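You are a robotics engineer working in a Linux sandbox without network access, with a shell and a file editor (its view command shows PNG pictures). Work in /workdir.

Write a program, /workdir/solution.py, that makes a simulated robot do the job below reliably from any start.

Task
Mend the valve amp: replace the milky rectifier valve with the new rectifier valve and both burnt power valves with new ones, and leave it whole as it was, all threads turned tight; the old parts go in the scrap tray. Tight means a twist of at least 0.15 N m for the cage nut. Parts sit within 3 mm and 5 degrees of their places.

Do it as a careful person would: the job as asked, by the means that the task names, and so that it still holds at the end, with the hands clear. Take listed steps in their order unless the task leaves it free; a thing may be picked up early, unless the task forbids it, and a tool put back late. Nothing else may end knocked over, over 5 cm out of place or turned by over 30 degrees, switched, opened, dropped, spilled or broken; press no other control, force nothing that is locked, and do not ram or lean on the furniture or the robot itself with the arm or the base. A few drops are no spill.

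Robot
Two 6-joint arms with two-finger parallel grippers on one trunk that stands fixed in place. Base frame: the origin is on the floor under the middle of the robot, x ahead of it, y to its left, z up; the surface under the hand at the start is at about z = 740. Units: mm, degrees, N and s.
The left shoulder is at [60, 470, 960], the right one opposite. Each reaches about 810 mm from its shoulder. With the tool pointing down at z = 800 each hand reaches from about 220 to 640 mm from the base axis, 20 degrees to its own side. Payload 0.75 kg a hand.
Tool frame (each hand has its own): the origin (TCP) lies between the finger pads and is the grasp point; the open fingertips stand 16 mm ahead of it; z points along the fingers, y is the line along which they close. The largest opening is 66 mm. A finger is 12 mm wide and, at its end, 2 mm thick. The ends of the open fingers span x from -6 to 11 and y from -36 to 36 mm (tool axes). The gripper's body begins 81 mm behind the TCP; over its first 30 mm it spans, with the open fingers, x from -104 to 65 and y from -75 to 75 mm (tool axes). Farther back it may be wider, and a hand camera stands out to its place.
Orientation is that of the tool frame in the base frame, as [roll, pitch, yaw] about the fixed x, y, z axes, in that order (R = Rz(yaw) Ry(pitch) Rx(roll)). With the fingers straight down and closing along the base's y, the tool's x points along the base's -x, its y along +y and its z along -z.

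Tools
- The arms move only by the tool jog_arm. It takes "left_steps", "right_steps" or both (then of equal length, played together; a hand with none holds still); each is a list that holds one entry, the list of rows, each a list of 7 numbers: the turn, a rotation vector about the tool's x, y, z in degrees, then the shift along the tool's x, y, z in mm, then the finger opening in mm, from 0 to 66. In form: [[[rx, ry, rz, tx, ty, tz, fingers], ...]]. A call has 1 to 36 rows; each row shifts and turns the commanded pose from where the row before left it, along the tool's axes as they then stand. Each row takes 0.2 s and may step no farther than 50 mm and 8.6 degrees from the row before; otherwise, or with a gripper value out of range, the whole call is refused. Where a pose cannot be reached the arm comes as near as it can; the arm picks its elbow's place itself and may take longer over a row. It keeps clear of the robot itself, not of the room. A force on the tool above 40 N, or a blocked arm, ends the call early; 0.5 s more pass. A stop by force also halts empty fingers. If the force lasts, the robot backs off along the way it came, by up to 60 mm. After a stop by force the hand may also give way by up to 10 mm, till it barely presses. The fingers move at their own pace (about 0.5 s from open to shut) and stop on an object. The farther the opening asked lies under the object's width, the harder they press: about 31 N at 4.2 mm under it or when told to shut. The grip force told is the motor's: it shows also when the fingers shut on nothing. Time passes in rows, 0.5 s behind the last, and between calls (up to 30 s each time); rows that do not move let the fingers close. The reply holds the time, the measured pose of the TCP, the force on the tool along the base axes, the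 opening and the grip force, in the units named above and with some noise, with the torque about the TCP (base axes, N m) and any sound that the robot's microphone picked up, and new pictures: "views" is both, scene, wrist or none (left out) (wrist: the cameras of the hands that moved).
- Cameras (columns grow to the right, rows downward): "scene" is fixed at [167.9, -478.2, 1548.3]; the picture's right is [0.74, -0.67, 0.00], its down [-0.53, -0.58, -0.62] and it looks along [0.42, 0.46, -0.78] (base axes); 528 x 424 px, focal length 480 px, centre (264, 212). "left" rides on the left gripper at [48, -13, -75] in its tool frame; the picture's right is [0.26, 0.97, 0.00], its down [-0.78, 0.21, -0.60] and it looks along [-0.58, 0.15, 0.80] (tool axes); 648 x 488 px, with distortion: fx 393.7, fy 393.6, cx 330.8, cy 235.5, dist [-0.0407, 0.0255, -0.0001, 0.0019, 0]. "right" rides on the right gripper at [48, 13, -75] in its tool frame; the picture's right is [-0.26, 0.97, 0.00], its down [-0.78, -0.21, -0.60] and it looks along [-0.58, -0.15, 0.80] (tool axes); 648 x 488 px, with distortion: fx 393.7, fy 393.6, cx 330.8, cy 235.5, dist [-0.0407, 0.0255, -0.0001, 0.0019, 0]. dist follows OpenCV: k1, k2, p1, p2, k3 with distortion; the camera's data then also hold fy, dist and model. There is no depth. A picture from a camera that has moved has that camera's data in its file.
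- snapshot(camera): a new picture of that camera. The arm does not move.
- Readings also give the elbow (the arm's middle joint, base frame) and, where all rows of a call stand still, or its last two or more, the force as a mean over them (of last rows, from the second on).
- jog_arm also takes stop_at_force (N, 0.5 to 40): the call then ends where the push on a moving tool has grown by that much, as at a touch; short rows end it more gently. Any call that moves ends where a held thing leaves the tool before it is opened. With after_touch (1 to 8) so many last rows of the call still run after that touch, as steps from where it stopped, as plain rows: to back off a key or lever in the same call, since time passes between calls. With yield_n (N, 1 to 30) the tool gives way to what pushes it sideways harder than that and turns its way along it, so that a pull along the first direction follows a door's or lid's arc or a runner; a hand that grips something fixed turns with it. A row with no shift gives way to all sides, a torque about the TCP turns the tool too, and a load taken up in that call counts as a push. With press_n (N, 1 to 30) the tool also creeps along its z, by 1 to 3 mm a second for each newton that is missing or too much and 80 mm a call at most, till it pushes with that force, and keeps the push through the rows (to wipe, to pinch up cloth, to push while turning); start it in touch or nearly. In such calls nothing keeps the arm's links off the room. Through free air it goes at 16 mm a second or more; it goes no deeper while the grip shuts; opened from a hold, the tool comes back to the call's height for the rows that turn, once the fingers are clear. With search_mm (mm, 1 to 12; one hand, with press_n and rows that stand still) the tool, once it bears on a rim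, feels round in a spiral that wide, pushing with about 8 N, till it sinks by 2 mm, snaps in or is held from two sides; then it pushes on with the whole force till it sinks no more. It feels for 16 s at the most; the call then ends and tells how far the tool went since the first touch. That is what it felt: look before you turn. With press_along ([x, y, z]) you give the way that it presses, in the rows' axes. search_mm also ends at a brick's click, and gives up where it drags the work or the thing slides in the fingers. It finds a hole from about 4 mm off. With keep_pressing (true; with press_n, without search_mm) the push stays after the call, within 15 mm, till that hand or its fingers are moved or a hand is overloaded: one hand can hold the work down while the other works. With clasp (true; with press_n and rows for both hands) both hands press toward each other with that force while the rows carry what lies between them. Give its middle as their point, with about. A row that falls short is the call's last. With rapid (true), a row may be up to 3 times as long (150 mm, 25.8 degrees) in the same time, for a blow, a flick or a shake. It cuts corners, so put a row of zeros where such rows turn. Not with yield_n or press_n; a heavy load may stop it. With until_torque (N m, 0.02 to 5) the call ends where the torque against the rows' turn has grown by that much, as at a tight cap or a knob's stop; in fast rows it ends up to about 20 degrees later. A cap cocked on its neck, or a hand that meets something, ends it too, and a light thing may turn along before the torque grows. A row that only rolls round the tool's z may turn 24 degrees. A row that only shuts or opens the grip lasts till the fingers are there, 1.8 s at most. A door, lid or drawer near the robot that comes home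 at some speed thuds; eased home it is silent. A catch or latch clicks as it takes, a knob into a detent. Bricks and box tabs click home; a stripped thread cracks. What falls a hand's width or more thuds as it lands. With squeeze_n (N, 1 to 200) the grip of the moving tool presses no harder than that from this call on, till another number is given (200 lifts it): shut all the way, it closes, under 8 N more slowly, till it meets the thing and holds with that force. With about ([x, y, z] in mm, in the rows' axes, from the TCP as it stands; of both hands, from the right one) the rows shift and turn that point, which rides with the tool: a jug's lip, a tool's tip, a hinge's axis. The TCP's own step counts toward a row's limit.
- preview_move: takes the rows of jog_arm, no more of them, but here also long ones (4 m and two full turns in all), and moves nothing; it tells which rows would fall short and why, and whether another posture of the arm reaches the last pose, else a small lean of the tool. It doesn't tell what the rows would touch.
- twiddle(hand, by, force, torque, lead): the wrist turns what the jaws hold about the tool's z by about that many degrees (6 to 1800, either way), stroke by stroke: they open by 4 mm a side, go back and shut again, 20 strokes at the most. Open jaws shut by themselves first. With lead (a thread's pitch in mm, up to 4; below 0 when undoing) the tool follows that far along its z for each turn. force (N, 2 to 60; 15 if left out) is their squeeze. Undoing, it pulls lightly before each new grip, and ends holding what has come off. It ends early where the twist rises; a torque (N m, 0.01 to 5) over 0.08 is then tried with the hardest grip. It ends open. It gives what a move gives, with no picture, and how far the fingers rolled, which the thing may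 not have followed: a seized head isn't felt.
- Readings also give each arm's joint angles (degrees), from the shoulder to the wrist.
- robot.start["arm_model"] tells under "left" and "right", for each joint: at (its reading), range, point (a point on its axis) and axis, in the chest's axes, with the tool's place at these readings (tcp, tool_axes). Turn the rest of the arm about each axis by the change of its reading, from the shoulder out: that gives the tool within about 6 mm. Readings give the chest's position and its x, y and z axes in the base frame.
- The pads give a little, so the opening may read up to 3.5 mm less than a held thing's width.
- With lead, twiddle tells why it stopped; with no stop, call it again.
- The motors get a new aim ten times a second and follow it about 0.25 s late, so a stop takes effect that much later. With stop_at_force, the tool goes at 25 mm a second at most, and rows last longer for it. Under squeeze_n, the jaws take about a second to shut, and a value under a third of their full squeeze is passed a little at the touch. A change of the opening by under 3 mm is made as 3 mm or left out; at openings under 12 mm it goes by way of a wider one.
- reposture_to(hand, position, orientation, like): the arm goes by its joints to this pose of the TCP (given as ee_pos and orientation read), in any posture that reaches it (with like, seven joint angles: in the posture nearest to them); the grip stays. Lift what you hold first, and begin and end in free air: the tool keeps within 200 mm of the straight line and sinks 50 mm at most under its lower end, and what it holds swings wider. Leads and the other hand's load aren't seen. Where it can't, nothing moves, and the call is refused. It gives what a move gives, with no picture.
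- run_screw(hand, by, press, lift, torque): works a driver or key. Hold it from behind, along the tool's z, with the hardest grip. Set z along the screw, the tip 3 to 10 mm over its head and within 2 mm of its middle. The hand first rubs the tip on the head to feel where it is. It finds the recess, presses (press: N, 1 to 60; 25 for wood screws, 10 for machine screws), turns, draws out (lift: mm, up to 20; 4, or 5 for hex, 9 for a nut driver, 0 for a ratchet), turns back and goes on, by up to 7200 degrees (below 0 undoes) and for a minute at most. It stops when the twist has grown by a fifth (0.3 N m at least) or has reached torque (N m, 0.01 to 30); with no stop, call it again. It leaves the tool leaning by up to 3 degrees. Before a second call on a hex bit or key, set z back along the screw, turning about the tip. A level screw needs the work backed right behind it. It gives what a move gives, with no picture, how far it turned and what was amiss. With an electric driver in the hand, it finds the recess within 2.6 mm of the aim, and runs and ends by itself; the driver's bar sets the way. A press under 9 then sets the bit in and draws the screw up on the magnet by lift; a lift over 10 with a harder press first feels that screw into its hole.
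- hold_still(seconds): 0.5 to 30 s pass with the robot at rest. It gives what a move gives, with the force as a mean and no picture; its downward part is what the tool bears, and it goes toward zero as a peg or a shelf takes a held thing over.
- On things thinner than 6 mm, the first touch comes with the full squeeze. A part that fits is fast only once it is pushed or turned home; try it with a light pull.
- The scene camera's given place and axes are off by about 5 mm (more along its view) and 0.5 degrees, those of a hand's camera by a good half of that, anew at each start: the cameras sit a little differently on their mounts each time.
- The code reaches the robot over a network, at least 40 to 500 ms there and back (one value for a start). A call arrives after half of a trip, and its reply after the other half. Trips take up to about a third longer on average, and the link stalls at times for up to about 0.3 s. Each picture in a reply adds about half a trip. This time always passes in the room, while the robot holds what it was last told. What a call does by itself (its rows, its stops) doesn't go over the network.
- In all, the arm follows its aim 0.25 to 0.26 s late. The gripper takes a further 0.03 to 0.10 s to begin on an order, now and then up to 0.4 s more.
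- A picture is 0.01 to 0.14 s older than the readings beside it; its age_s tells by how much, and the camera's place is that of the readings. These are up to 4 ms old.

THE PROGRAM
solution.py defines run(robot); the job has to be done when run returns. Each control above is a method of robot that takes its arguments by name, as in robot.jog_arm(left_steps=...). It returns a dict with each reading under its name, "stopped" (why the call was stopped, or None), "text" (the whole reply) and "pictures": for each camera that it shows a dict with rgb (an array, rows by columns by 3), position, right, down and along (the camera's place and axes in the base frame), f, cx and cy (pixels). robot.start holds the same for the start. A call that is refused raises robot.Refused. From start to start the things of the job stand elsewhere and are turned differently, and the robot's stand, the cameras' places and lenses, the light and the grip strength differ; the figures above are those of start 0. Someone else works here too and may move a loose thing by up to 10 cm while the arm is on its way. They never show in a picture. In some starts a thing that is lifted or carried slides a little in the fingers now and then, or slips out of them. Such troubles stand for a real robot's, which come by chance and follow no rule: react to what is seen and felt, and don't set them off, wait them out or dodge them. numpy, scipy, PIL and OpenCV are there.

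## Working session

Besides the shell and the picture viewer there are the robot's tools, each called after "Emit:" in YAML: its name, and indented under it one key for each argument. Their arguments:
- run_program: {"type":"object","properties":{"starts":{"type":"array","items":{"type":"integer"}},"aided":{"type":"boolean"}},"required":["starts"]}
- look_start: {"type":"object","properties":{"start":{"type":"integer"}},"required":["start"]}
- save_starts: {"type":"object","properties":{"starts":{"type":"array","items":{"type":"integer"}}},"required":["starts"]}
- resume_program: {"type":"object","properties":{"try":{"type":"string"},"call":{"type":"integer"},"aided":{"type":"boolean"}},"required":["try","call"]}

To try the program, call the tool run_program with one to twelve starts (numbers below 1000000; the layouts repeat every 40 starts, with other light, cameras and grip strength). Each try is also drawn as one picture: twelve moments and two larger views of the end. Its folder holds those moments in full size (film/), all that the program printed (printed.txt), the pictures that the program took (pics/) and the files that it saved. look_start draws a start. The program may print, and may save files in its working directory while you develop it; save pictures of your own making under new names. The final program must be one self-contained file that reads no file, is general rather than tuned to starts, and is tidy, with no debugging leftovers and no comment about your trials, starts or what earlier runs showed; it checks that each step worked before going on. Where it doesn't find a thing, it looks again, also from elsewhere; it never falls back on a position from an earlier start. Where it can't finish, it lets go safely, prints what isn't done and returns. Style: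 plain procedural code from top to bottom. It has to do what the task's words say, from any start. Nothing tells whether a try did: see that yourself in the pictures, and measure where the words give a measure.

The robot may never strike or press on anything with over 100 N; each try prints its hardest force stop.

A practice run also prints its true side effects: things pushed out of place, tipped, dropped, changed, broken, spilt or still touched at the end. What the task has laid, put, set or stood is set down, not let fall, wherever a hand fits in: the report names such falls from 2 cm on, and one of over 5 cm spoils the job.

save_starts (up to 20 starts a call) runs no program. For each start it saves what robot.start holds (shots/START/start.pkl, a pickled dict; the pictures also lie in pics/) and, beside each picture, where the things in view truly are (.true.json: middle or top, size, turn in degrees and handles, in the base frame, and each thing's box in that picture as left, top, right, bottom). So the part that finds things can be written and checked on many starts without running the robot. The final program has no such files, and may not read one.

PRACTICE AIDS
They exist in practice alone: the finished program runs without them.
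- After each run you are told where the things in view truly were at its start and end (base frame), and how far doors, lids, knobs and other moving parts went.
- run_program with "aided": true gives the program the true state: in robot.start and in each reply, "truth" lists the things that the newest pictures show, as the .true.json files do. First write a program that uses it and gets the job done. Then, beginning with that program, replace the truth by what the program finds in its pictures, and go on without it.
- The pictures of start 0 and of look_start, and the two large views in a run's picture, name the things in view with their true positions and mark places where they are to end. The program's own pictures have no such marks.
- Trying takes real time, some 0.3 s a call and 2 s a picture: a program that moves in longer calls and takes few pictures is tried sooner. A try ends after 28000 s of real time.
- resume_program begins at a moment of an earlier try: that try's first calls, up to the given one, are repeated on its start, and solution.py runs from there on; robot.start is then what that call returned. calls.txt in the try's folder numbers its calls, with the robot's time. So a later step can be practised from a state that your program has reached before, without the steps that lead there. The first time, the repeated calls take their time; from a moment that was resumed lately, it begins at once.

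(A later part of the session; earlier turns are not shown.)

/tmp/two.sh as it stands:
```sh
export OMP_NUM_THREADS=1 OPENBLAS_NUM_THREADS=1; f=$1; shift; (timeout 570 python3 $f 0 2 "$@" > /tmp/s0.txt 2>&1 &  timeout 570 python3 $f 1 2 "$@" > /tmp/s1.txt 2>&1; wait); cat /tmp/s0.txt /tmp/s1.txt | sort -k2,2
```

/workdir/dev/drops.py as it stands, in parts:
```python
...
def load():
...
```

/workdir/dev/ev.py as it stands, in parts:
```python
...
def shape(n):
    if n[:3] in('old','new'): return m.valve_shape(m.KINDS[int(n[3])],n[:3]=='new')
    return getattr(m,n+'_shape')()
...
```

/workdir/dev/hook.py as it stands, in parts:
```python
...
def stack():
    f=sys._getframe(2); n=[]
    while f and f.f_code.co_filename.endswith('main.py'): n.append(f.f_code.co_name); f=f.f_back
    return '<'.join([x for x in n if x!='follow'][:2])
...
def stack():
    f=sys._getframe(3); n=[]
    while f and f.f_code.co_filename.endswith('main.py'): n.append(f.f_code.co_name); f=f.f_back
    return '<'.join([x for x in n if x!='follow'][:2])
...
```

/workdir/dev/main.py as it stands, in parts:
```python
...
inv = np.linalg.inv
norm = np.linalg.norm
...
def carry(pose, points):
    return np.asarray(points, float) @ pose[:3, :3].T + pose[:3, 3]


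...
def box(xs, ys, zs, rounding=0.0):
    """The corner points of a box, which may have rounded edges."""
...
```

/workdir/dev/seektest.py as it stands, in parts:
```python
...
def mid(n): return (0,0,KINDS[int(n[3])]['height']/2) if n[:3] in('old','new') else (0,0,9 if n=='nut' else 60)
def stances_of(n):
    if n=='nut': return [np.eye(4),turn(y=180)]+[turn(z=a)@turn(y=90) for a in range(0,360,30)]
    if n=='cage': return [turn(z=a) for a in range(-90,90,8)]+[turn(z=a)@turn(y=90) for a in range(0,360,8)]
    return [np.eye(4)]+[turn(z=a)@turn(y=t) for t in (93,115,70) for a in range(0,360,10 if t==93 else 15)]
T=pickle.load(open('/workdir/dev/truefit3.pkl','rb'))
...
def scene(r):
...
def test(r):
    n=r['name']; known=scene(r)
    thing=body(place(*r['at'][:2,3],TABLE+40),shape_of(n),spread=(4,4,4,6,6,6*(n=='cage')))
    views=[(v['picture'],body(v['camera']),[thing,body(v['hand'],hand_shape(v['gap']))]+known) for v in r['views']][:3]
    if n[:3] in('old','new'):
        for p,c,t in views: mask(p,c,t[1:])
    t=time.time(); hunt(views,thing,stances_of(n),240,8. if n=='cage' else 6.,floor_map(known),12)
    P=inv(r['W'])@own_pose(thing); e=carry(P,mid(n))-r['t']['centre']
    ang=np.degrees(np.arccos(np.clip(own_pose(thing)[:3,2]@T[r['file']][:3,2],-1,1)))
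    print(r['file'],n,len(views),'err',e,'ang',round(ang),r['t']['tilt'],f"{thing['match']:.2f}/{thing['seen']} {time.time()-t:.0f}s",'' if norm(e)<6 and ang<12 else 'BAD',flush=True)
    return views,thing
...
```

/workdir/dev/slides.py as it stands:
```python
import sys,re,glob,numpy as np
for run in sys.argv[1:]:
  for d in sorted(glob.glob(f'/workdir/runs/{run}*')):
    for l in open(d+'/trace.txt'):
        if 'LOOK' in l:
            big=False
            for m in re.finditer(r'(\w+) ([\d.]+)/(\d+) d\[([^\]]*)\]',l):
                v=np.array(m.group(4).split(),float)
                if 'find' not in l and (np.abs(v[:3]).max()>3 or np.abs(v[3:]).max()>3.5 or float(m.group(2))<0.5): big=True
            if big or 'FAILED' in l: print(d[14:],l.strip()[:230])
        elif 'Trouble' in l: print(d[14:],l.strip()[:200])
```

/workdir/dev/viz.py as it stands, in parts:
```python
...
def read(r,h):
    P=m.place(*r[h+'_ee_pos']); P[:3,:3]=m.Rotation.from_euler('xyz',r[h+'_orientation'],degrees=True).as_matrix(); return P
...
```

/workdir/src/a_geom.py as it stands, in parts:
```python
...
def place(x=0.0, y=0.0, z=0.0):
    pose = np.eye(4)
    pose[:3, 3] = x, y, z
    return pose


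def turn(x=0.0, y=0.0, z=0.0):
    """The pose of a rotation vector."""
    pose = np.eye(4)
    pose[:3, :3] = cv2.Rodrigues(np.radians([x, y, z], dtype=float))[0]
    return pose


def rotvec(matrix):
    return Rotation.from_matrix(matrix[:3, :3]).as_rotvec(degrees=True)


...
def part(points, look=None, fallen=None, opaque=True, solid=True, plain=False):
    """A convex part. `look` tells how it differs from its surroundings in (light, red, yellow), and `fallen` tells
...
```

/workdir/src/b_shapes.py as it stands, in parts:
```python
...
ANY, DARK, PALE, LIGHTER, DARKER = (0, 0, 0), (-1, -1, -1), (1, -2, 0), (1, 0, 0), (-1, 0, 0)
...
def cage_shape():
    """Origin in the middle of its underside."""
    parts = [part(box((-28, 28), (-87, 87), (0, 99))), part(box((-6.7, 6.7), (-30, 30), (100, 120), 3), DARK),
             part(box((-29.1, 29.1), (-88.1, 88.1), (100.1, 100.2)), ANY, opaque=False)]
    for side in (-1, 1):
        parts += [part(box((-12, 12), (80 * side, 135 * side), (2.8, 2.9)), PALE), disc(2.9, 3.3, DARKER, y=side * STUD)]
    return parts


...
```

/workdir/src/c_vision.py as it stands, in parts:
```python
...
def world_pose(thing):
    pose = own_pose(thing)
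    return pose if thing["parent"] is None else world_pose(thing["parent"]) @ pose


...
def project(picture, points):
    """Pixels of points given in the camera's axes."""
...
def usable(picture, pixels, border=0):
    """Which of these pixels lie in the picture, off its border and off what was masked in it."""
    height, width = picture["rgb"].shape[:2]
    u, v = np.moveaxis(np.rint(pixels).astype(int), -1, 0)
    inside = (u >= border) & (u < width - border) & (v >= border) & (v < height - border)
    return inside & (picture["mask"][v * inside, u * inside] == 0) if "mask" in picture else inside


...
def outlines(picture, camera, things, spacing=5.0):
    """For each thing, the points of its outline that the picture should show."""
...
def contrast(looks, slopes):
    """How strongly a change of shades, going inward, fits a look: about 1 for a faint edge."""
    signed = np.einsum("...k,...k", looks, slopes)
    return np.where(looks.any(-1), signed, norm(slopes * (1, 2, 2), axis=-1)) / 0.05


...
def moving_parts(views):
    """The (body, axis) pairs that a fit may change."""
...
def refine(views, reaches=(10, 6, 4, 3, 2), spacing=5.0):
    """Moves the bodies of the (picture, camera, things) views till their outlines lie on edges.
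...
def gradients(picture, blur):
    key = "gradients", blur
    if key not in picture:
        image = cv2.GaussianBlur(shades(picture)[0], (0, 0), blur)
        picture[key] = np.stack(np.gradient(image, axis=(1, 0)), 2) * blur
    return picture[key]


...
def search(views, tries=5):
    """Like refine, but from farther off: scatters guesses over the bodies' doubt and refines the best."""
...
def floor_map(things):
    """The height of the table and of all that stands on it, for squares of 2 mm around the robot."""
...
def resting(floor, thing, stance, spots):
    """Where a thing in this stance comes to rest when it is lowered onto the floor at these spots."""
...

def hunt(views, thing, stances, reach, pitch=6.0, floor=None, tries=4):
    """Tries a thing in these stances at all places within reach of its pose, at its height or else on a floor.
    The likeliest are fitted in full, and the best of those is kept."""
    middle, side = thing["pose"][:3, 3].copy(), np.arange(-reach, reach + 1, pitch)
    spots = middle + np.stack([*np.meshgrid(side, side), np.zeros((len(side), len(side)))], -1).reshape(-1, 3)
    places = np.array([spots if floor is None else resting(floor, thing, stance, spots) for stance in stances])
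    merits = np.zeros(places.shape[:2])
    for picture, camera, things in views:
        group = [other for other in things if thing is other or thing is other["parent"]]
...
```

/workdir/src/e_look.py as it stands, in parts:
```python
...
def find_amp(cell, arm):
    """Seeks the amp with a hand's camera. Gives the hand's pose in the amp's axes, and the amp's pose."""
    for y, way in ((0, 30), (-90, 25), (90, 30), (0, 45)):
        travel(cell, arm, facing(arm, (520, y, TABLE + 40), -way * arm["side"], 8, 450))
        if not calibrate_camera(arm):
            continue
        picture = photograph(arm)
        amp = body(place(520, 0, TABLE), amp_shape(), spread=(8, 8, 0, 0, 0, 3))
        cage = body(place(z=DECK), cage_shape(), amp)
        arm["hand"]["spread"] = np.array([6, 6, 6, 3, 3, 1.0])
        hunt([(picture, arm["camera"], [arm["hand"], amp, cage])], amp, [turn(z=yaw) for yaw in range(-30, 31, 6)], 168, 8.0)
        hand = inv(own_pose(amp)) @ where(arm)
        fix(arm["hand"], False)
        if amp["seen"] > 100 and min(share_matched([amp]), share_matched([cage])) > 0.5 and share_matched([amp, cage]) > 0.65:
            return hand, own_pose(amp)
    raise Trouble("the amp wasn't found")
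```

View /workdir/v/m.png

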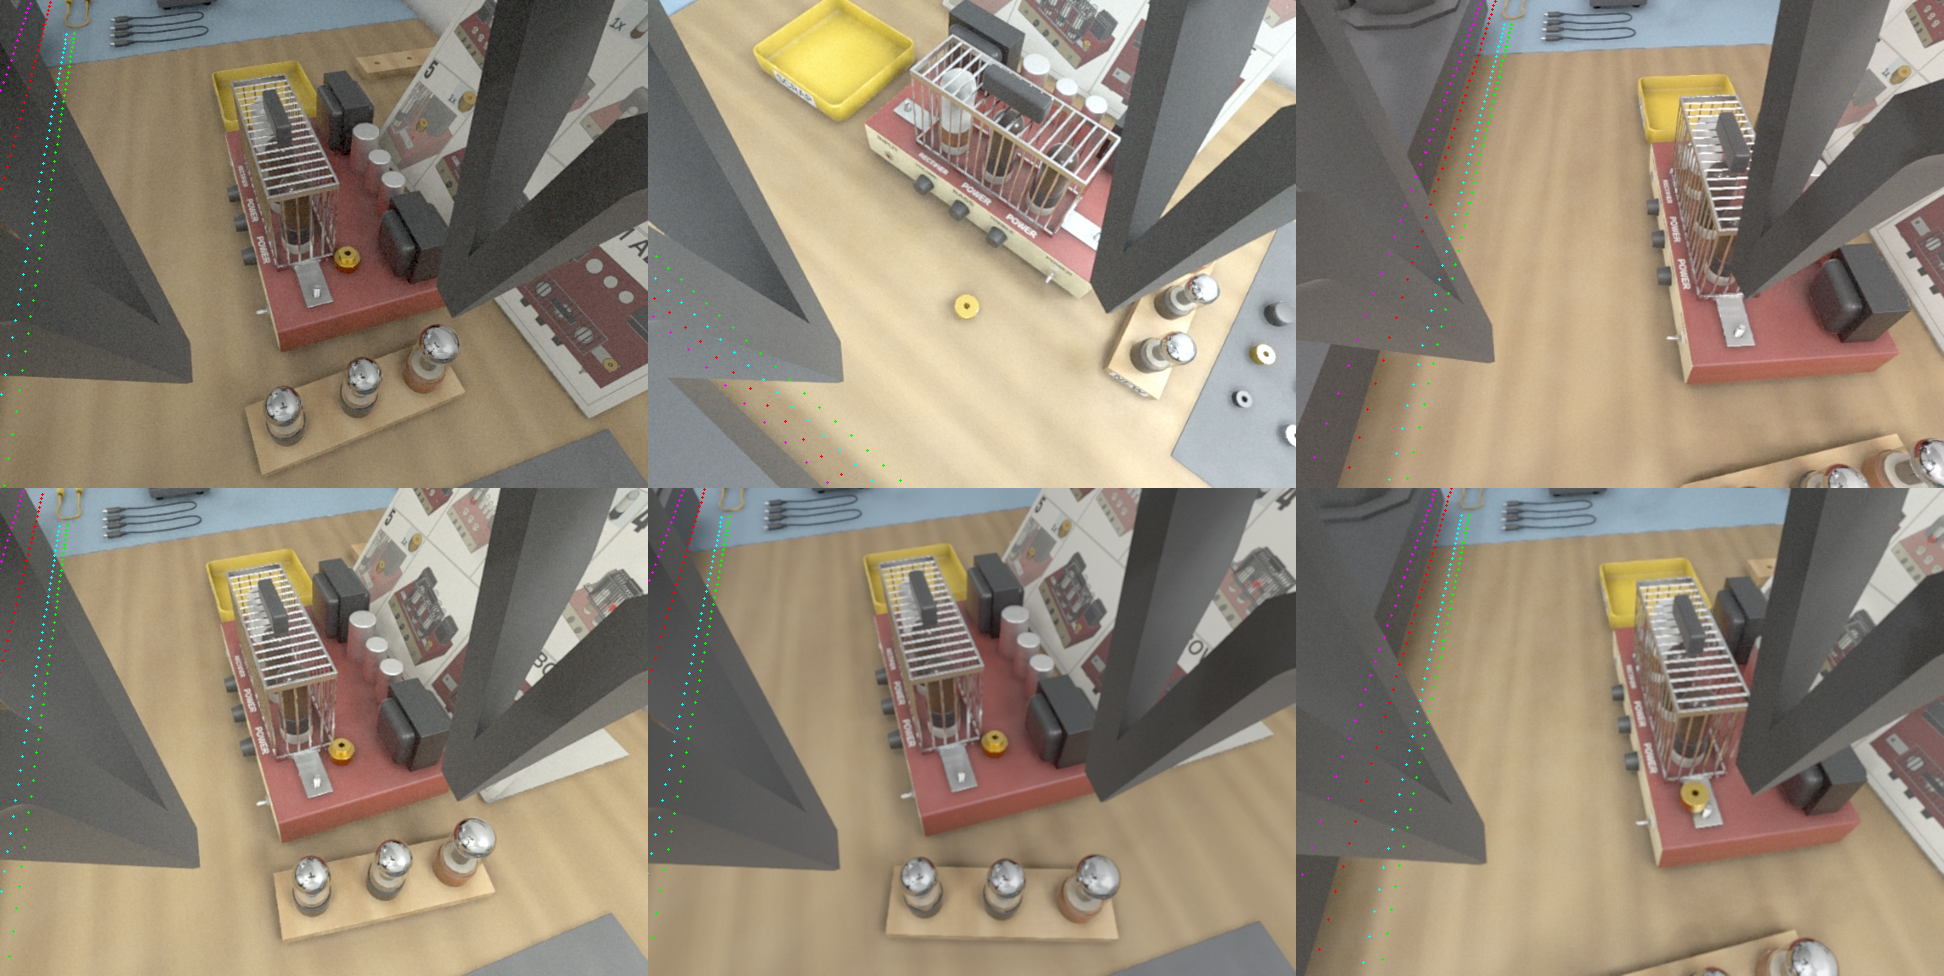

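```bash
cd /workdir; ls runs/038_start19/pics | head -5; ls runs/038_start19/pics | tail -3; awk '/checkpoint s7/{f=1} f{print} /checkpoint s8/{exit}' runs/038_start19/trace.txt | cut -c1-220
```

```text
000_left.json
000_left.png
000_right.json
000_right.png
000_scene.json
465_right.png
484_right.json
484_right.png
[258 665s] checkpoint s7
[259 671s] travel<park l 20  [ 330.   310.5 1023.8] F [1.1 0.  0.5] Tz 0.02 gap 65.5  
[260 677s] travel<approach r 21  [ 443.3 -336.4  880.3] F [ 0.4  0.6 -0.4] Tz 0.01 gap 66.0  
[261 677s] LOOK sight ok amp 0.87/223 r[-1.2 -1.3 -1.1  0.  -0.2  0.1] holder 0.66/79 d[ 4.5 -0.3  0.   0.   0.   0.1] new2 0.79/107 d[ 0.1 -0.1 -0.  -0.  -0.   0. ] 1.6s
[262 680s] move<approach r 8  [ 453.8 -320.4  841.8] F [-1.  -0.5 -1.2] Tz -0.03 gap 66.0  
[263 680s] LOOK sight ok amp 0.88/197 r[ 0.2 -0.6  0.2  0.   0.1 -0. ] holder 0.41/87 d[0.1 0.2 0.  0.  0.  0.1] new2 0.81/140 d[ 0. -0. -0.  0. -0. -0.] 1.7s
[264 683s] set_grip<approach r 4  [ 453.5 -321.1  841.6] F [-1.8 -0.3 -0.8] Tz -0.02 gap 43.9  
[265 685s] move<approach r 9  [ 467.2 -307.   812. ] F [ 2.4  0.1 -0.4] Tz 0.07 gap 43.9  
[266 687s] set_grip<lift r 4  [ 467.1 -307.2  812.2] F [ 0.7  0.4 -0.2] Tz -0.11 gap 27.3  
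[267 689s] push<pull r 7  [ 470.8 -305.7  818.4] F [-1.   0.3 -3.2] Tz -0.04 gap 27.3  
[268 691s] push<pull r 7  [ 470.1 -306.7  824.8] F [ 2.7  0.6 -2.9] Tz -0.05 gap 27.3  
[269 694s] push<pull r 7  [ 468.  -306.9  829.9] F [-0.2  0.3 -3.5] Tz -0.06 gap 27.3  
[270 696s] move<lift r 8  [ 465.6 -307.8  848.8] F [ 0.2 -0.1 -0.3] Tz 0.04 gap 27.3  
[271 700s] travel<fit_valve r 16  [ 503.9 -116.9  893.2] F [ 0.2 -0.3 -0.7] Tz 0.07 gap 27.0  
[272 706s] travel<fit_valve l 23  [392.6 -25.8 956.6] F [-2.8  4.  -1.5] Tz -0.02 gap 65.5  
[273 708s] move<mate r 7  [ 503.1 -118.4  882.3] F [-0.4 -0.2 -1.6] Tz -0.06 gap 27.0  
[275 708s] LOOK mate ok amp 0.89/528 r[ 1.   0.3  1.1 -0.   0.4  0. ] l[-0.2 -0.2 -0.8  0.  -0.1 -0.1] new2 0.70/272 d[-0.5 -0.2 -0.6  0.4  0.1 -0. ] 4.6s
[276 712s] move<mate r 6  [ 503.5 -117.7  877. ] F [-2.5 -0.8 -0.7] Tz -0.04 gap 27.0  
[277 714s] move<mate r 6  [ 505.2 -116.9  875.8] F [ 0.   0.5 -0.4] Tz 0.01 gap 27.0  
[279 714s] LOOK mate ok amp 0.88/471 r[ 0.1 -0.7  0.5 -0.   0.1  0. ] l[-0.5 -0.2 -0.5 -0.  -0.1 -0. ] new2 0.69/270 d[-0.1  0.   0.   0.   0.1  0. ] 4.7s
[280 718s] move<mate r 6  [ 504.9 -116.7  874.8] F [ 0.7  1.2 -0.5] Tz -0.03 gap 26.8  
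[282 718s] LOOK mate ok amp 0.88/520 r[ 0.6 -0.4  0.2 -0.   0.2 -0. ] l[-0.1 -0.1 -0.1 -0.  -0.   0. ] new2 0.73/271 d[-0.  0. -0. -0.  0.  0.] 3.8s
[283 722s] push<mate r 8  [ 503.2 -117.   865.5] F [2.9 2.6 1.5] Tz -0.02 gap 26.8  
[284 724s] push<fit_valve r 7  [ 504.  -116.4  860.4] F [-1.  -0.7 10.5] Tz 0.05 gap 26.8  
[285 727s] push<fit_valve r 7  [ 504.1 -116.3  860.4] F [-0.4  0.4 15.6] Tz -0.06 gap 26.8  
[286 729s] push<fit_valve r 7  [ 504.1 -116.5  860.4] F [ 2.5  1.8 19.2] Tz 0.01 gap 26.8  
[287 731s] push<fit_valve r 7  [ 503.8 -116.6  859.4] F [ 5.   4.4 19.1] Tz 0.08 gap 26.8  {'heard': 'snap'}
[288 732s] set_grip<let_go r 4  [ 502.9 -117.9  856.9] F [-0.9 -0.7 -0.9] Tz -0.02 gap 42.9  
[289 736s] move<release r 11  [ 489.3 -135.   921.3] F [ 0.5 -0.1  0.1] Tz -0.01 gap 42.9  
[290 737s] set_grip<release r 4  [ 489.3 -135.   921.4] F [ 0.6 -0.1 -0.5] Tz 0.02 gap 65.8  
[292 737s] LOOK is_home ok amp 0.86/619 r[ 0.1 -0.   0.5  0.   0.1 -0.1] l[ 0.2 -0.1  0.1  0.   0.   0. ] new2 0.74/184 d[-0.1 -0.2 -0.2 -0.1  0.1  0. ] 3.7s
[292 737s] HOME new2 True [-0.1 -0.2 -0.2 -0.1  0.1  0. ]
[292 737s] checkpoint s8
```

```bash
cd /workdir && for d in runs/035_* runs/038_*; do python3 - $d <<'EOF'
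import sys,re
d=sys.argv[1]; L=open(d+'/trace.txt').read().split('\n'); out=[]; cur=None; step=0
for l in L:
    m=re.search(r'checkpoint s(\d+)',l)
    if m:
        if cur and int(m.group(1)) in(6,7,8): out.append(cur)
        cur=None
    g=re.search(r'gap ([\d.]+)',l)
    if 'set_grip<lift' in l: cur=[float(g.group(1))]
    elif cur is not None and g and ' r ' in l and float(g.group(1))<33 and float(g.group(1))!=cur[-1]: cur.append(float(g.group(1)))
print(d[5:],out)
EOF
done; python3 dev/slides.py 038 2>&1 | head -60 | cut -c1-200
```

```text
035_start1 [[30.5], [27.4], [26.9]]
035_start10 [[30.4], [27.4], [27.3, 27.1]]
035_start11 [[29.6], [27.1, 26.7], [27.3]]
035_start21 [[30.2], [27.4], [27.0]]
035_start5 [[30.2], [27.5], [27.5, 27.2]]
035_start7 []
035_start8 [[30.4], [27.3], [27.0]]
035_start9 [[29.6], [26.9], [27.3]]
038_start0 [[30.4], [27.6], [27.3]]
038_start18 [[30.4, 30.2], [27.4], [27.4, 27.2]]
038_start19 [[30.4], [27.4], [27.3, 27.0, 26.8]]
038_start20 [[29.8], [27.2], [27.2]]
038_start23 [[30.3], [27.3], [27.0]]
038_start24 [[30.4], [27.4], [27.4]]
038_start25 [[30.5], [27.5], [27.3]]
038_start26 [[29.7], [27.1], [27.1]]
038_start27 [[30.3, 30.2], [27.3], [26.9]]
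038_start73 [[30.3], [27.3], [26.9]]
038_start0 [91 303s] Trouble: the right arm was stopped: stopped in row 17 (right hand): the held thing left the tool; the commanded pose is now the measured one.
038_start0 [124 375s] LOOK sight ok amp 0.98/81 r[-1.2  0.6 -1.6  0.   0.   0.1] cage 0.85/97 d[-0.8 -5.   0.   0.   0.  -0.2] 1.6s
038_start0 [150 440s] LOOK scrap_valve ok amp 1.00/29 l[ 0.8 -2.   1.1  0.1 -0.2 -0.3] old0 0.97/96 d[-3.3 -0.2 -0.3  5.6  4.5  0. ] tray 1.00/171 d[ 1.8 -0.1  0.   0.   0.   0.2] 1.8s
038_start0 [174 500s] LOOK scrap_valve ok amp 0.89/54 l[-0.1 -1.7 -0.   0.  -0.2 -0. ] old1 0.77/73 d[ 1.7 -3.9  1.2  2.8  1.3 -0. ] tray 1.00/167 d[-0.1 -0.1  0.   0.   0.   0.1] 2.0s
038_start0 [273 741s] LOOK sight ok amp 0.87/311 r[-2.3 -0.7 -1.4  0.2 -0.4  0.1] holder 0.75/71 d[ 3.9  0.   0.   0.   0.  -0. ] new2 0.81/107 d[-0.1 -0.  -0.  -0.   0.   0. ] 2.1s
038_start0 [321 858s] LOOK put_cage_on ok amp 0.95/229 r[-1.2  1.4  1.2  0.1  0.3 -0. ] l[-0.5 -0.8 -0.8 -0.1 -0.1 -0.1] cage 0.74/303 d[-0.6  0.7 -5.2  0.1  0.4 -0.1] 4.0s
038_start0 [361 938s] LOOK sight FAILED amp 0.96/266 r[ 0.3 -0.3 -0.9 -0.1 -0.1  0.2] nut 0.14/34 d[ 0.  0.  0.  0.  0. -0.] 4.0s
038_start0 [363 945s] LOOK find FAILED amp 0.85/207 r[ 0.  -0.1  0.2  0.  -0.   0. ] nut 0.29/21 d[ 0.  0.  0.  0.  0. -0.] 4.5s
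038_start0 [365 953s] LOOK find FAILED amp 0.92/206 r[ 0.5 -0.   0.2 -0.  -0.1 -0. ] nut 0.35/20 d[ 0.  0.  0.  0.  0. -0.] 4.5s
038_start0 [367 962s] LOOK find FAILED amp 0.97/231 r[-0.4  0.7  0.  -0.  -0.1  0. ] nut 0.28/22 d[ 0.  0.  0.  0.  0. -0.] 4.6s
038_start0 [369 972s] LOOK find FAILED amp 0.88/180 r[ 0.1 -0.2  0.2  0.   0.   0. ] nut 0.38/21 d[ 0.  0.  0.  0.  0. -0.] 3.5s
038_start0 [371 980s] LOOK find FAILED amp 0.93/227 r[-0.4  0.1  0.3  0.  -0.1  0.1] nut 0.43/21 d[ 0.  0.  0.  0.  0. -0.] 4.1s
038_start0 [371 980s] Trouble: the nut wasn't found.
038_start0 [377 994s] LOOK sight FAILED amp 0.98/259 r[-0.1  0.7  0.2 -0.1 -0.   0. ] nut 0.15/41 d[ 0.  0.  0.  0.  0. -0.] 3.6s
038_start0 [379 1002s] LOOK find FAILED amp 0.86/203 r[-0.4  0.5  0.4  0.  -0.1  0. ] nut 0.33/21 d[ 0.  0.  0.  0.  0. -0.] 4.6s
038_start0 [381 1010s] LOOK find FAILED amp 0.91/204 r[-0.   0.1 -0.2 -0.   0.   0. ] nut 0.35/20 d[ 0.  0.  0.  0.  0. -0.] 5.1s
038_start0 [383 1019s] LOOK find FAILED amp 0.96/234 r[-0.5  0.7  0.3  0.  -0.1  0. ] nut 0.25/22 d[ 0.  0.  0.  0.  0. -0.] 4.7s
038_start0 [385 1028s] LOOK find FAILED amp 0.89/175 r[-0.3 -0.5  0.   0.  -0.   0. ] nut 0.43/21 d[ 0.  0.  0.  0.  0. -0.] 4.1s
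038_start0 [387 1037s] LOOK find FAILED amp 0.96/223 r[-0.5  0.4 -0.1 -0.  -0.1  0. ] nut 0.38/21 d[ 0.  0.  0.  0.  0. -0.] 5.1s
038_start0 [387 1037s] Trouble: the nut wasn't found.
038_start0 [393 1052s] LOOK sight FAILED amp 0.97/259 r[-0.7  0.4 -0.2  0.  -0.1  0.1] nut 0.15/39 d[ 0.  0.  0.  0.  0. -0.] 3.8s
038_start0 [395 1059s] LOOK find FAILED amp 0.87/205 r[-0.1  0.   0.2 -0.1  0.  -0. ] nut 0.38/21 d[ 0.  0.  0.  0.  0. -0.] 4.8s
038_start0 [397 1067s] LOOK find FAILED amp 0.91/206 r[ 0.  -0.1  0.2  0.  -0.   0. ] nut 0.40/20 d[ 0.  0.  0.  0.  0. -0.] 5.4s
038_start0 [399 1077s] LOOK find FAILED amp 0.95/236 r[-0.3  0.5 -0.1 -0.  -0.1  0.1] nut 0.18/22 d[ 0.  0.  0.  0.  0. -0.] 4.8s
038_start0 [401 1086s] LOOK find FAILED amp 0.88/177 r[ 0.2 -0.   0.   0.  -0.   0. ] nut 0.43/21 d[ 0.  0.  0.  0.  0. -0.] 3.7s
038_start0 [403 1095s] LOOK find FAILED amp 0.93/227 r[-0.2  0.4 -0.1  0.  -0.1  0.1] nut 0.43/21 d[ 0.  0.  0.  0.  0. -0.] 3.9s
038_start0 [403 1095s] Trouble: the nut wasn't found.
038_start0 [409 1109s] LOOK sight FAILED amp 0.97/259 r[-0.2  0.4  0.2 -0.  -0.   0.1] nut 0.14/43 d[ 0.  0.  0.  0.  0. -0.] 3.4s
038_start0 [411 1116s] LOOK find FAILED amp 0.86/202 r[-0.1  0.1 -0.3  0.  -0.   0.1] nut 0.38/21 d[ 0.  0.  0.  0.  0. -0.] 4.1s
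038_start0 [413 1124s] LOOK find FAILED amp 0.90/206 r[-0.2  0.2 -0.  -0.   0.   0. ] nut 0.35/20 d[ 0.  0.  0.  0.  0. -0.] 4.9s
038_start0 [415 1133s] LOOK find FAILED amp 0.95/235 r[-0.4  0.6 -0.   0.  -0.1  0.1] nut 0.23/22 d[ 0.  0.  0.  0.  0. -0.] 4.2s
038_start0 [417 1142s] LOOK find FAILED amp 0.90/176 r[-0.2 -0.2  0.4 -0.   0.   0. ] nut 0.48/21 d[ 0.  0.  0.  0.  0. -0.] 4.1s
038_start0 [419 1150s] LOOK find FAILED amp 0.92/227 r[-0.   0.3  0.1 -0.  -0.1  0. ] nut 0.38/21 d[ 0.  0.  0.  0.  0. -0.] 4.8s
038_start0 [419 1150s] Trouble: the nut wasn't found.
038_start18 [116 332s] Trouble: the right arm was stopped: stopped in row 6 (right hand): the held thing left the tool; the commanded pose is now the measured one.
038_start18 [146 394s] LOOK scrap_valve ok amp 1.00/32 l[-2.3  0.  -0.6 -0.   0.  -0.1] old0 0.98/95 d[-3.  -0.8  3.4  4.3  5.5  0. ] tray 1.00/169 d[0.1 0.  0.  0.  0.  0. ] 1.7s
038_start18 [168 445s] LOOK scrap_valve ok amp 0.92/66 l[-2.1  0.  -0.7  0.  -0.  -0.1] old1 0.62/72 d[ 1.5 -3.3  1.8  3.4  2.4  0. ] tray 1.00/168 d[-0.2 -0.1  0.   0.   0.   0.1] 1.5s
038_start18 [228 580s] LOOK sight ok amp 0.90/386 r[ 1.1 -0.7 -0.5 -0.  -0.1 -0.1] holder 0.85/65 d[3.7 0.  0.  0.  0.  0.3] new1 0.76/103 d[-0.1 -0.1 -0.1  0.  -0.  -0. ] 1.9s
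038_start18 [260 649s] LOOK sight ok amp 0.84/279 r[ 0.7 -0.3 -0.7 -0.1  0.   0. ] holder 0.62/75 d[ 4.9  0.1  0.   0.   0.  -0.2] new2 0.76/109 d[-0.1  0.  -0.1 -0.  -0.  -0. ] 2.1s
038_start18 [295 723s] LOOK sight FAILED amp 0.97/75 r[ 0.3  0.1 -0.2 -0.  -0.  -0. ] cage 0.26/94 d[ 0.  0.  0. -0.  0.  0.] 2.9s
038_start18 [299 739s] LOOK sight FAILED amp 0.95/78 r[-0.  -0.9 -0.9 -0.2 -0.   0. ] cage 0.28/120 d[ 0.  0.  0. -0.  0.  0.] 2.8s
038_start18 [303 755s] LOOK sight FAILED amp 0.96/79 r[ 0.2 -0.4 -0.7 -0.2 -0.   0. ] cage 0.29/121 d[-0.  0.  0. -0.  0. -0.] 2.8s
038_start18 [305 763s] Trouble: the cage isn't in its place.
038_start18 [311 775s] LOOK sight FAILED amp 0.96/78 r[-0.1 -0.3 -0.5 -0.2 -0.1  0. ] cage 0.43/100 d[ 0.  0.  0.  0.  0. -0.] 2.9s
038_start18 [315 791s] LOOK sight FAILED amp 0.95/77 r[ 0.1 -0.7 -0.5 -0.1 -0.  -0. ] cage 0.41/108 d[-0.  0.  0. -0.  0. -0.] 2.6s
038_start18 [319 806s] LOOK sight FAILED amp 0.97/75 r[ 0.1 -0.5 -0.7 -0.2 -0.1 -0. ] cage 0.42/101 d[ 0.  0.  0. -0.  0. -0.] 2.4s
038_start18 [321 814s] Trouble: the cage isn't in its place.
038_start18 [327 827s] LOOK sight FAILED amp 0.93/77 r[ 0.3 -0.4 -0.4 -0.1 -0.1  0. ] cage 0.25/119 d[ 0.  0.  0. -0.  0. -0.] 2.5s
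038_start18 [331 842s] LOOK sight FAILED amp 0.96/75 r[ 0.3 -0.3 -0.3 -0.1 -0.1  0. ] cage 0.45/95 d[ 0. -0.  0. -0.  0. -0.] 3.5s
038_start18 [335 858s] LOOK sight FAILED amp 0.95/78 r[ 0.  -0.5 -0.4 -0.1 -0.1  0. ] cage 0.27/119 d[ 0.  0.  0. -0.  0. -0.] 3.2s
038_start18 [337 866s] Trouble: the cage isn't in its place.
038_start18 [343 878s] LOOK sight FAILED amp 0.96/74 r[ 0.5 -0.4 -0.4 -0.1 -0.  -0. ] cage 0.34/101 d[ 0.  0.  0. -0.  0. -0.] 2.6s
038_start18 [347 894s] LOOK sight FAILED amp 0.96/79 r[ 0.5 -0.3 -0.2 -0.1 -0.1 -0. ] cage 0.42/94 d[ 0.  0.  0. -0.  0. -0.] 2.6s
038_start18 [351 910s] LOOK sight FAILED amp 0.96/78 r[ 0.1 -0.4 -0.9 -0.1 -0.   0. ] cage 0.30/118 d[-0.  0.  0. -0.  0. -0.] 2.8s
038_start18 [353 918s] Trouble: the cage isn't in its place.
038_start19 [121 351s] LOOK sight ok amp 0.95/82 r[-0.4 -0.7  0.3 -0.1  0.2  0. ] cage 0.86/96 d[-0.1 -4.3  0.   0.   0.  -0. ] 1.4s
038_start19 [147 414s] LOOK scrap_valve ok amp 1.00/28 l[-1.3  2.2 -0.4 -0.2  0.2 -0.2] old0 0.98/93 d[-2.1  0.3  4.5  5.3  5.6  0. ] tray 1.00/168 d[ 0.1  0.1  0.   0.   0.  -0. ] 1.8s
038_start19 [170 468s] LOOK scrap_valve ok amp 0.88/76 l[-1.6  2.2 -0.6 -0.2  0.2 -0.1] old1 0.79/70 d[ 5.1 -5.   0.8  5.7  6.2  0. ] tray 1.00/163 d[ 0.1  0.1  0.   0.   0.  -0.1] 1.7s
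038_start19 [230 608s] LOOK sight ok amp 0.89/124 r[-1.4 -1.3 -1.9  0.1 -0.3  0.2] holder 0.81/64 d[3.9 0.  0.  0.  0.  0.8] new1 0.77/109 d[-0.  -0.2 -0.1  0.  -0.  -0. ] 2.0s
038_start19 [261 677s] LOOK sight ok amp 0.87/223 r[-1.2 -1.3 -1.1  0.  -0.2  0.1] holder 0.66/79 d[ 4.5 -0.3  0.   0.   0.   0.1] new2 0.79/107 d[ 0.1 -0.1 -0.  -0.  -0.   0. ] 1.6s
```

```bash
cd /workdir && cat > /tmp/ways.py <<'EOF'
import sys,glob,pickle,re; sys.path.insert(0,'/workdir/dev')
from main import *
rows=[]
for d in sorted(glob.glob('runs/035_*')+glob.glob('runs/038_*')+glob.glob('runs/036_*')):
    obs=pickle.load(open(d+'/obs.pkl','rb')); L=open(d+'/trace.txt').read().split('\n')
    for l in L:
        if 'set_grip<lift' in l:
            c=int(l[1:].split()[0]); gap=float(re.search(r'gap ([\d.]+)',l).group(1))
            if gap<25: continue
            o=[o for o in obs if o['call']<c][-1]
            if o['caller']!='sight': continue
            a=list(o['arms'])[0]; H=o['arms'][a]['pose']; p=carry(H,(3.5,0,43))
            n=min((k for k in o['things'] if k[:3] in('old','new')),key=lambda k:norm(o['things'][k][:2,3]-p[:2]))
            y=(inv(o['things'][n])@H)[:3,1]; rows.append((n[:3]+('R' if n[3]=='0' else 'P'),(np.degrees(np.arctan2(y[1],y[0]))-90)%180,gap))
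for k in ('newR','newP','oldR','oldP'):
    print(k,sorted((round(w),g) for n,w,g in rows if n==k))
EOF
python3 /tmp/ways.py
```

```text
newR [(44, 30.4), (44, 30.4), (45, 30.4), (45, 30.4), (45, 30.5), (45, 30.5), (45, 30.6), (54, 30.3), (55, 30.2), (55, 30.2), (55, 30.2), (55, 30.3), (55, 30.3), (55, 30.4), (55, 30.4), (55, 30.4), (55, 30.4), (55, 30.4), (55, 30.4), (56, 30.4), (56, 30.5), (65, 29.6), (65, 29.6), (65, 29.8), (66, 29.7)]
newP [(45, 27.4), (45, 27.4), (45, 27.4), (45, 27.4), (45, 27.5), (45, 27.5), (45, 27.5), (45, 27.5), (45, 27.6), (55, 27.2), (55, 27.2), (55, 27.3), (55, 27.3), (55, 27.3), (55, 27.3), (55, 27.3), (55, 27.3), (55, 27.3), (55, 27.3), (55, 27.3), (55, 27.3), (55, 27.3), (55, 27.3), (55, 27.3), (55, 27.4), (55, 27.4), (55, 27.4), (55, 27.4), (55, 27.4), (55, 27.4), (55, 27.4), (55, 27.4), (55, 27.4), (55, 27.5), (65, 26.9), (65, 26.9), (65, 26.9), (65, 26.9), (65, 26.9), (65, 26.9), (65, 27.0), (65, 27.0), (65, 27.0), (65, 27.0), (65, 27.0), (65, 27.1), (65, 27.1), (65, 27.1), (65, 27.1), (65, 27.1)]
oldR [(131, 30.3), (132, 30.4), (132, 30.4), (132, 30.4), (132, 30.4), (132, 30.5), (133, 30.4), (133, 30.4), (133, 30.4), (133, 30.4), (133, 30.5), (134, 30.2), (134, 30.2), (134, 30.3), (134, 30.3), (134, 30.3), (134, 30.4), (134, 30.4), (134, 30.4), (134, 30.4), (135, 30.4), (135, 30.5), (135, 30.6), (135, 30.6), (136, 30.4)]
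oldP [(125, 26.8), (126, 26.7), (126, 26.7), (126, 26.8), (126, 26.8), (126, 26.9), (127, 26.8), (127, 26.8), (127, 26.8), (127, 26.8), (127, 26.8), (127, 26.9), (127, 27.0), (128, 26.8), (128, 26.9), (128, 26.9), (128, 26.9), (128, 26.9), (128, 26.9), (128, 27.0), (128, 27.0), (128, 27.0), (129, 26.7), (129, 26.7), (129, 26.8), (129, 26.8), (129, 26.9), (129, 26.9), (129, 27.0), (129, 27.0), (129, 27.0), (129, 27.0), (129, 27.1), (130, 26.8), (130, 26.8), (130, 26.9), (130, 26.9), (130, 27.0), (130, 27.0), (130, 27.0), (130, 27.1), (131, 26.2), (131, 27.0), (131, 27.0), (131, 27.0), (131, 27.1), (131, 27.1), (131, 27.3), (132, 27.0), (132, 27.1)]
```

```bash
cd /workdir && python3 - <<'EOF'
p='src/c_vision.py'; s=open(p).read()
i=s.index('def hunt(')
s=s[:i]+'''def edge_maps(picture, look, width):
    """For each of 16 directions: how clearly an edge of this look, however faint, crosses a window around each pixel."""
    key = "edges", tuple(look), width
    if key not in picture:
        right, down = np.moveaxis(gradients(picture, 1.0), 2, 0)
        maps = []
        for angle in np.arange(16, dtype=np.float32) * np.pi / 8:
            across = contrast(look, right * np.cos(angle) + down * np.sin(angle))
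            along = contrast(look, right * np.sin(angle) - down * np.cos(angle))
            clear = np.tanh(np.maximum(across - 1.5 * np.abs(along) - 0.1, 0) / 0.5) * (picture.get("mask", 0) == 0)
            maps.append(cv2.blur(cv2.dilate(np.float32(clear), np.ones((width, width))), (3, 3)))
        picture[key] = np.float16(maps - 0.7 * np.mean(maps, 0) - 0.1)
    return picture[key]


def likeness(picture, camera, things, shifts, width):
    """How well the outline of these things lies on the picture's edges, for each of these shifts."""
    to_camera, merits = inv(world_pose(camera)), np.zeros(len(shifts))
    for rim in outlines(dict(f=picture["f"], cx=1250, cy=1250, rgb=np.empty((2500, 2500, 0))), camera, things, width):
        points = carry(world_pose(rim["thing"]), rim["points"]) + shifts[:, None]
        pixels = project(picture, np.float32(carry(to_camera, points)))
        inside = usable(picture, pixels)
        u, v = np.moveaxis(np.rint(pixels).astype(int), -1, 0) * inside
        ways = np.rint(np.arctan2(*rim["normals"].T[::-1]) * 8 / np.pi).astype(int) % 16
        for look in np.unique(rim["looks"], axis=0):
            own = (rim["looks"] == look).all(1)
            merits += (edge_maps(picture, look, width)[ways[own], v[:, own], u[:, own]] * inside[:, own]).sum(1, float)
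    return merits


def hunt(views, thing, stances, reach, pitch=5, floor=None, tries=4):
    """Tries a thing in these stances at all places within reach of its pose, at its height or else on a floor.
    The likeliest are fitted in full, and the best of those is kept."""
    side = np.arange(-reach, reach + 1, pitch)
    offsets = np.stack([*np.meshgrid(side, side), np.zeros((len(side), len(side)))], -1).reshape(-1, 3)
    spots, tiles = thing["pose"][:3, 3] + offsets, np.rint(offsets / 161) @ (1, 10, 0)
    places = np.array([spots if floor is None else resting(floor, thing, stance, spots) for stance in stances])
    group = [other for other in views[0][2] if thing is other or thing is other["parent"]]
    merits = np.zeros(places.shape[:2])
    for tile in np.unique(tiles):
        for row, stance, near in zip(merits, stances, places[:, tiles == tile]):
            thing["pose"], thing["step"] = place(*near.mean(0)) @ stance, np.zeros(6)
            for picture, camera, _ in views:
                row[tiles == tile] += likeness(picture, camera, group, near - near.mean(0), pitch // 2 * 2 + 3)
    free, results = moving_parts(views), []
    for _ in range(tries):
        k, n = np.unravel_index(merits.argmax(), merits.shape)
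        alike = [norm(rotvec(inv(stances[k]) @ stance)) < 25 for stance in stances]
        merits[np.ix_(alike, norm(spots - spots[n], axis=1) < 4 * pitch)] = -np.inf
        thing["pose"] = place(*places[k, n]) @ stances[k]
        for other, axis in free:
            other["step"][axis] = 0
        search(views, 3)
        results.append((sum((other["match"] - 0.3) * other["seen"] for other in group), thing["pose"],
                        [other["step"][axis] for other, axis in free]))
    _, thing["pose"], steps = max(results, key=lambda result: result[0])
    for (other, axis), amount in zip(free, steps):
        other["step"][axis] = amount
    refine(views, (3, 2))
'''
open(p,'w').write(s)
p='src/e_look.py'; s=open(p).read()
s=s.replace("[turn(z=yaw) for yaw in range(-30, 31, 6)], 168, 8.0)","[turn(z=yaw) for yaw in range(-30, 31, 4)], 170, 10)")
open(p,'w').write(s)
p='src/b_shapes.py'; s=open(p).read()
s=s.replace("parts = [part(box((-28, 28), (-87, 87), (0, 99))),","parts = [part(box((-28.5, 28.5), (-87.5, 87.5), (0, 99)), fallen=PALE),")
open(p,'w').write(s)
s=open('dev/seektest.py').read()
s=s.replace("hunt(views,thing,stances_of(n),240,8. if n=='cage' else 6.,floor_map(known),12)","hunt(views,thing,[s@inv(place(*mid(n))) for s in stances_of(n)],240,5,floor_map(known),8)")
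s=s.replace("known=scene(r)\n    thing","known=scene(r)\n    for v in r['views']: v['picture']=dict(v['picture'])\n    thing")
open('dev/seektest.py','w').write(s)
EOF
./build.sh; sh /tmp/two.sh dev/seektest.py
```

```text
036_start13/drop_8.pkl cage 2 err [ -3.98 -79.72  88.82] ang 3 3 0.42/393 22s BAD
036_start14/drop_8.pkl cage 3 err [ 0.41 -1.68 -0.44] ang 0 0 0.97/510 29s 
036_start15/drop_8.pkl cage 3 err [ 0.03 -1.38 -0.5 ] ang 0 0 0.95/489 28s 
036_start16/drop_8.pkl cage 2 err [-1.15  1.83  1.6 ] ang 1 90 0.63/255 19s 
036_start17/drop_8.pkl cage 3 err [ 0.4  -2.06 -0.46] ang 0 0 0.97/513 29s 
036_start2/drop_8.pkl cage 3 err [-0.48 -0.73  0.54] ang 0 0 0.90/503 33s 
036_start3/drop_8.pkl cage 3 err [ 1.07 -3.28 -0.69] ang 0 0 0.89/506 28s 
036_start4/drop_8.pkl cage 2 err [225.51 -20.93 177.09] ang 92 90 0.41/392 25s BAD
036_start14/drop_5.pkl new0 1 err [-18.23  -3.26  14.17] ang 42 92 0.62/27 6s BAD
036_start15/drop_5.pkl new0 2 err [ 1.36 -2.45 10.1 ] ang 23 93 0.48/103 12s BAD
036_start16/drop_5.pkl new0 2 err [ 1.58 -0.93  0.32] ang 0 0 0.84/110 12s 
036_start17/drop_5.pkl new0 3 err [ 1.97 -0.62  0.56] ang 1 0 0.79/166 16s 
036_start4/drop_5.pkl new0 3 err [ 2.06 -0.58  0.19] ang 0 0 0.84/154 22s 
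036_start14/drop_6.pkl new1 3 err [ 4.53  5.52 -4.14] ang 22 94 0.40/135 16s BAD
036_start15/drop_6.pkl new1 3 err [ 2.37 -0.59  0.12] ang 1 0 0.76/140 18s 
036_start16/drop_6.pkl new1 2 err [ 1.53 -0.43 -0.36] ang 3 92 0.67/49 11s 
036_start2/drop_6.pkl new1 3 err [ 1.67  0.12 -0.55] ang 1 94 0.53/123 18s 
036_start3/drop_6.pkl new1 3 err [3.28 8.12 4.37] ang 6 94 0.50/123 18s BAD
036_start4/drop_6.pkl new1 3 err [ 2.88 -1.7  -0.67] ang 1 0 0.85/135 19s 
036_start13/drop_7.pkl new2 3 err [ 1.71 -0.9  -0.29] ang 4 115 0.69/135 18s 
036_start14/drop_7.pkl new2 3 err [ 4.41 -0.76 -0.96] ang 3 93 0.56/117 18s 
036_start16/drop_7.pkl new2 2 err [ 2.68 -1.55  0.01] ang 5 97 0.66/64 12s 
036_start17/drop_7.pkl new2 2 err [-1.31 -3.17  0.69] ang 5 94 0.41/74 13s 
036_start2/drop_7.pkl new2 3 err [-0.52  0.97  0.06] ang 1 93 0.53/101 16s 
036_start3/drop_7.pkl new2 3 err [ 3.32 -2.   -0.53] ang 2 0 0.82/128 20s 
036_start13/drop_0.pkl nut 3 err [1.69 0.02 0.28] ang 1 180 0.78/44 6s 
036_start14/drop_0.pkl nut 3 err [ 1.32 -1.96  0.05] ang 3 0 0.78/60 6s 
036_start15/drop_0.pkl nut 3 err [270.26 251.55  55.  ] ang 176 90 0.00/0 6s BAD
036_start16/drop_0.pkl nut 3 err [ 1.19 -0.75  0.43] ang 2 180 0.76/42 6s 
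036_start17/drop_0.pkl nut 3 err [ 1.28 -1.24  1.16] ang 1 180 0.52/53 6s 
036_start2/drop_0.pkl nut 3 err [ 0.29 -0.46  0.53] ang 1 0 0.85/60 6s 
036_start3/drop_0.pkl nut 3 err [ 2.3  -1.1   0.71] ang 1 0 0.75/67 6s 
036_start4/drop_0.pkl nut 3 err [ 0.93 -1.77  0.15] ang 1 0 0.82/60 7s 
036_start13/drop_2.pkl old0 2 err [0.05 0.42 0.01] ang 1 92 0.89/73 8s 
036_start14/drop_2.pkl old0 2 err [ 0.02 -0.04 -0.17] ang 1 92 0.87/64 9s 
036_start15/drop_2.pkl old0 2 err [-0.41  1.21  1.35] ang 5 92 0.84/76 9s 
036_start16/drop_2.pkl old0 3 err [-1.05  1.7   2.84] ang 4 93 0.79/130 12s 
036_start17/drop_2.pkl old0 2 err [ 0.82 -0.06 -0.97] ang 1 92 0.96/95 8s 
036_start2/drop_2.pkl old0 2 err [-0.85  1.68  1.24] ang 0 93 0.81/77 9s 
036_start3/drop_2.pkl old0 3 err [-3.16  1.66  3.4 ] ang 5 93 0.68/133 16s 
036_start4/drop_2.pkl old0 2 err [  8.28 134.26 -63.9 ] ang 96 0 0.31/101 10s BAD
036_start15/drop_3.pkl old1 2 err [ 0.18  0.57 -0.45] ang 5 93 0.87/75 8s 
036_start16/drop_3.pkl old1 2 err [-1.67 17.09 12.24] ang 152 94 0.67/48 8s BAD
036_start3/drop_3.pkl old1 1 err [-1.75  2.76  4.05] ang 2 92 0.94/34 4s 
036_start4/drop_3.pkl old1 1 err [37.    7.54 76.82] ang 149 93 0.66/35 6s BAD
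036_start13/drop_4.pkl old2 2 err [ 0.53  0.46 -1.13] ang 3 93 0.70/76 8s 
036_start14/drop_4.pkl old2 1 err [-79.74 156.38   9.29] ang 121 92 0.44/50 5s BAD
036_start15/drop_4.pkl old2 2 err [-1.02  1.05  1.1 ] ang 176 92 0.76/70 9s BAD
036_start16/drop_4.pkl old2 2 err [-3.45  3.78  6.1 ] ang 177 94 0.53/78 7s BAD
036_start17/drop_4.pkl old2 2 err [ 1.48  0.13 -0.22] ang 3 93 0.71/71 8s 
036_start2/drop_4.pkl old2 1 err [-28.54  29.12  25.62] ang 24 93 0.52/25 4s BAD
036_start3/drop_4.pkl old2 1 err [ 42.33  69.69 -41.65] ang 110 94 0.46/41 6s BAD
```

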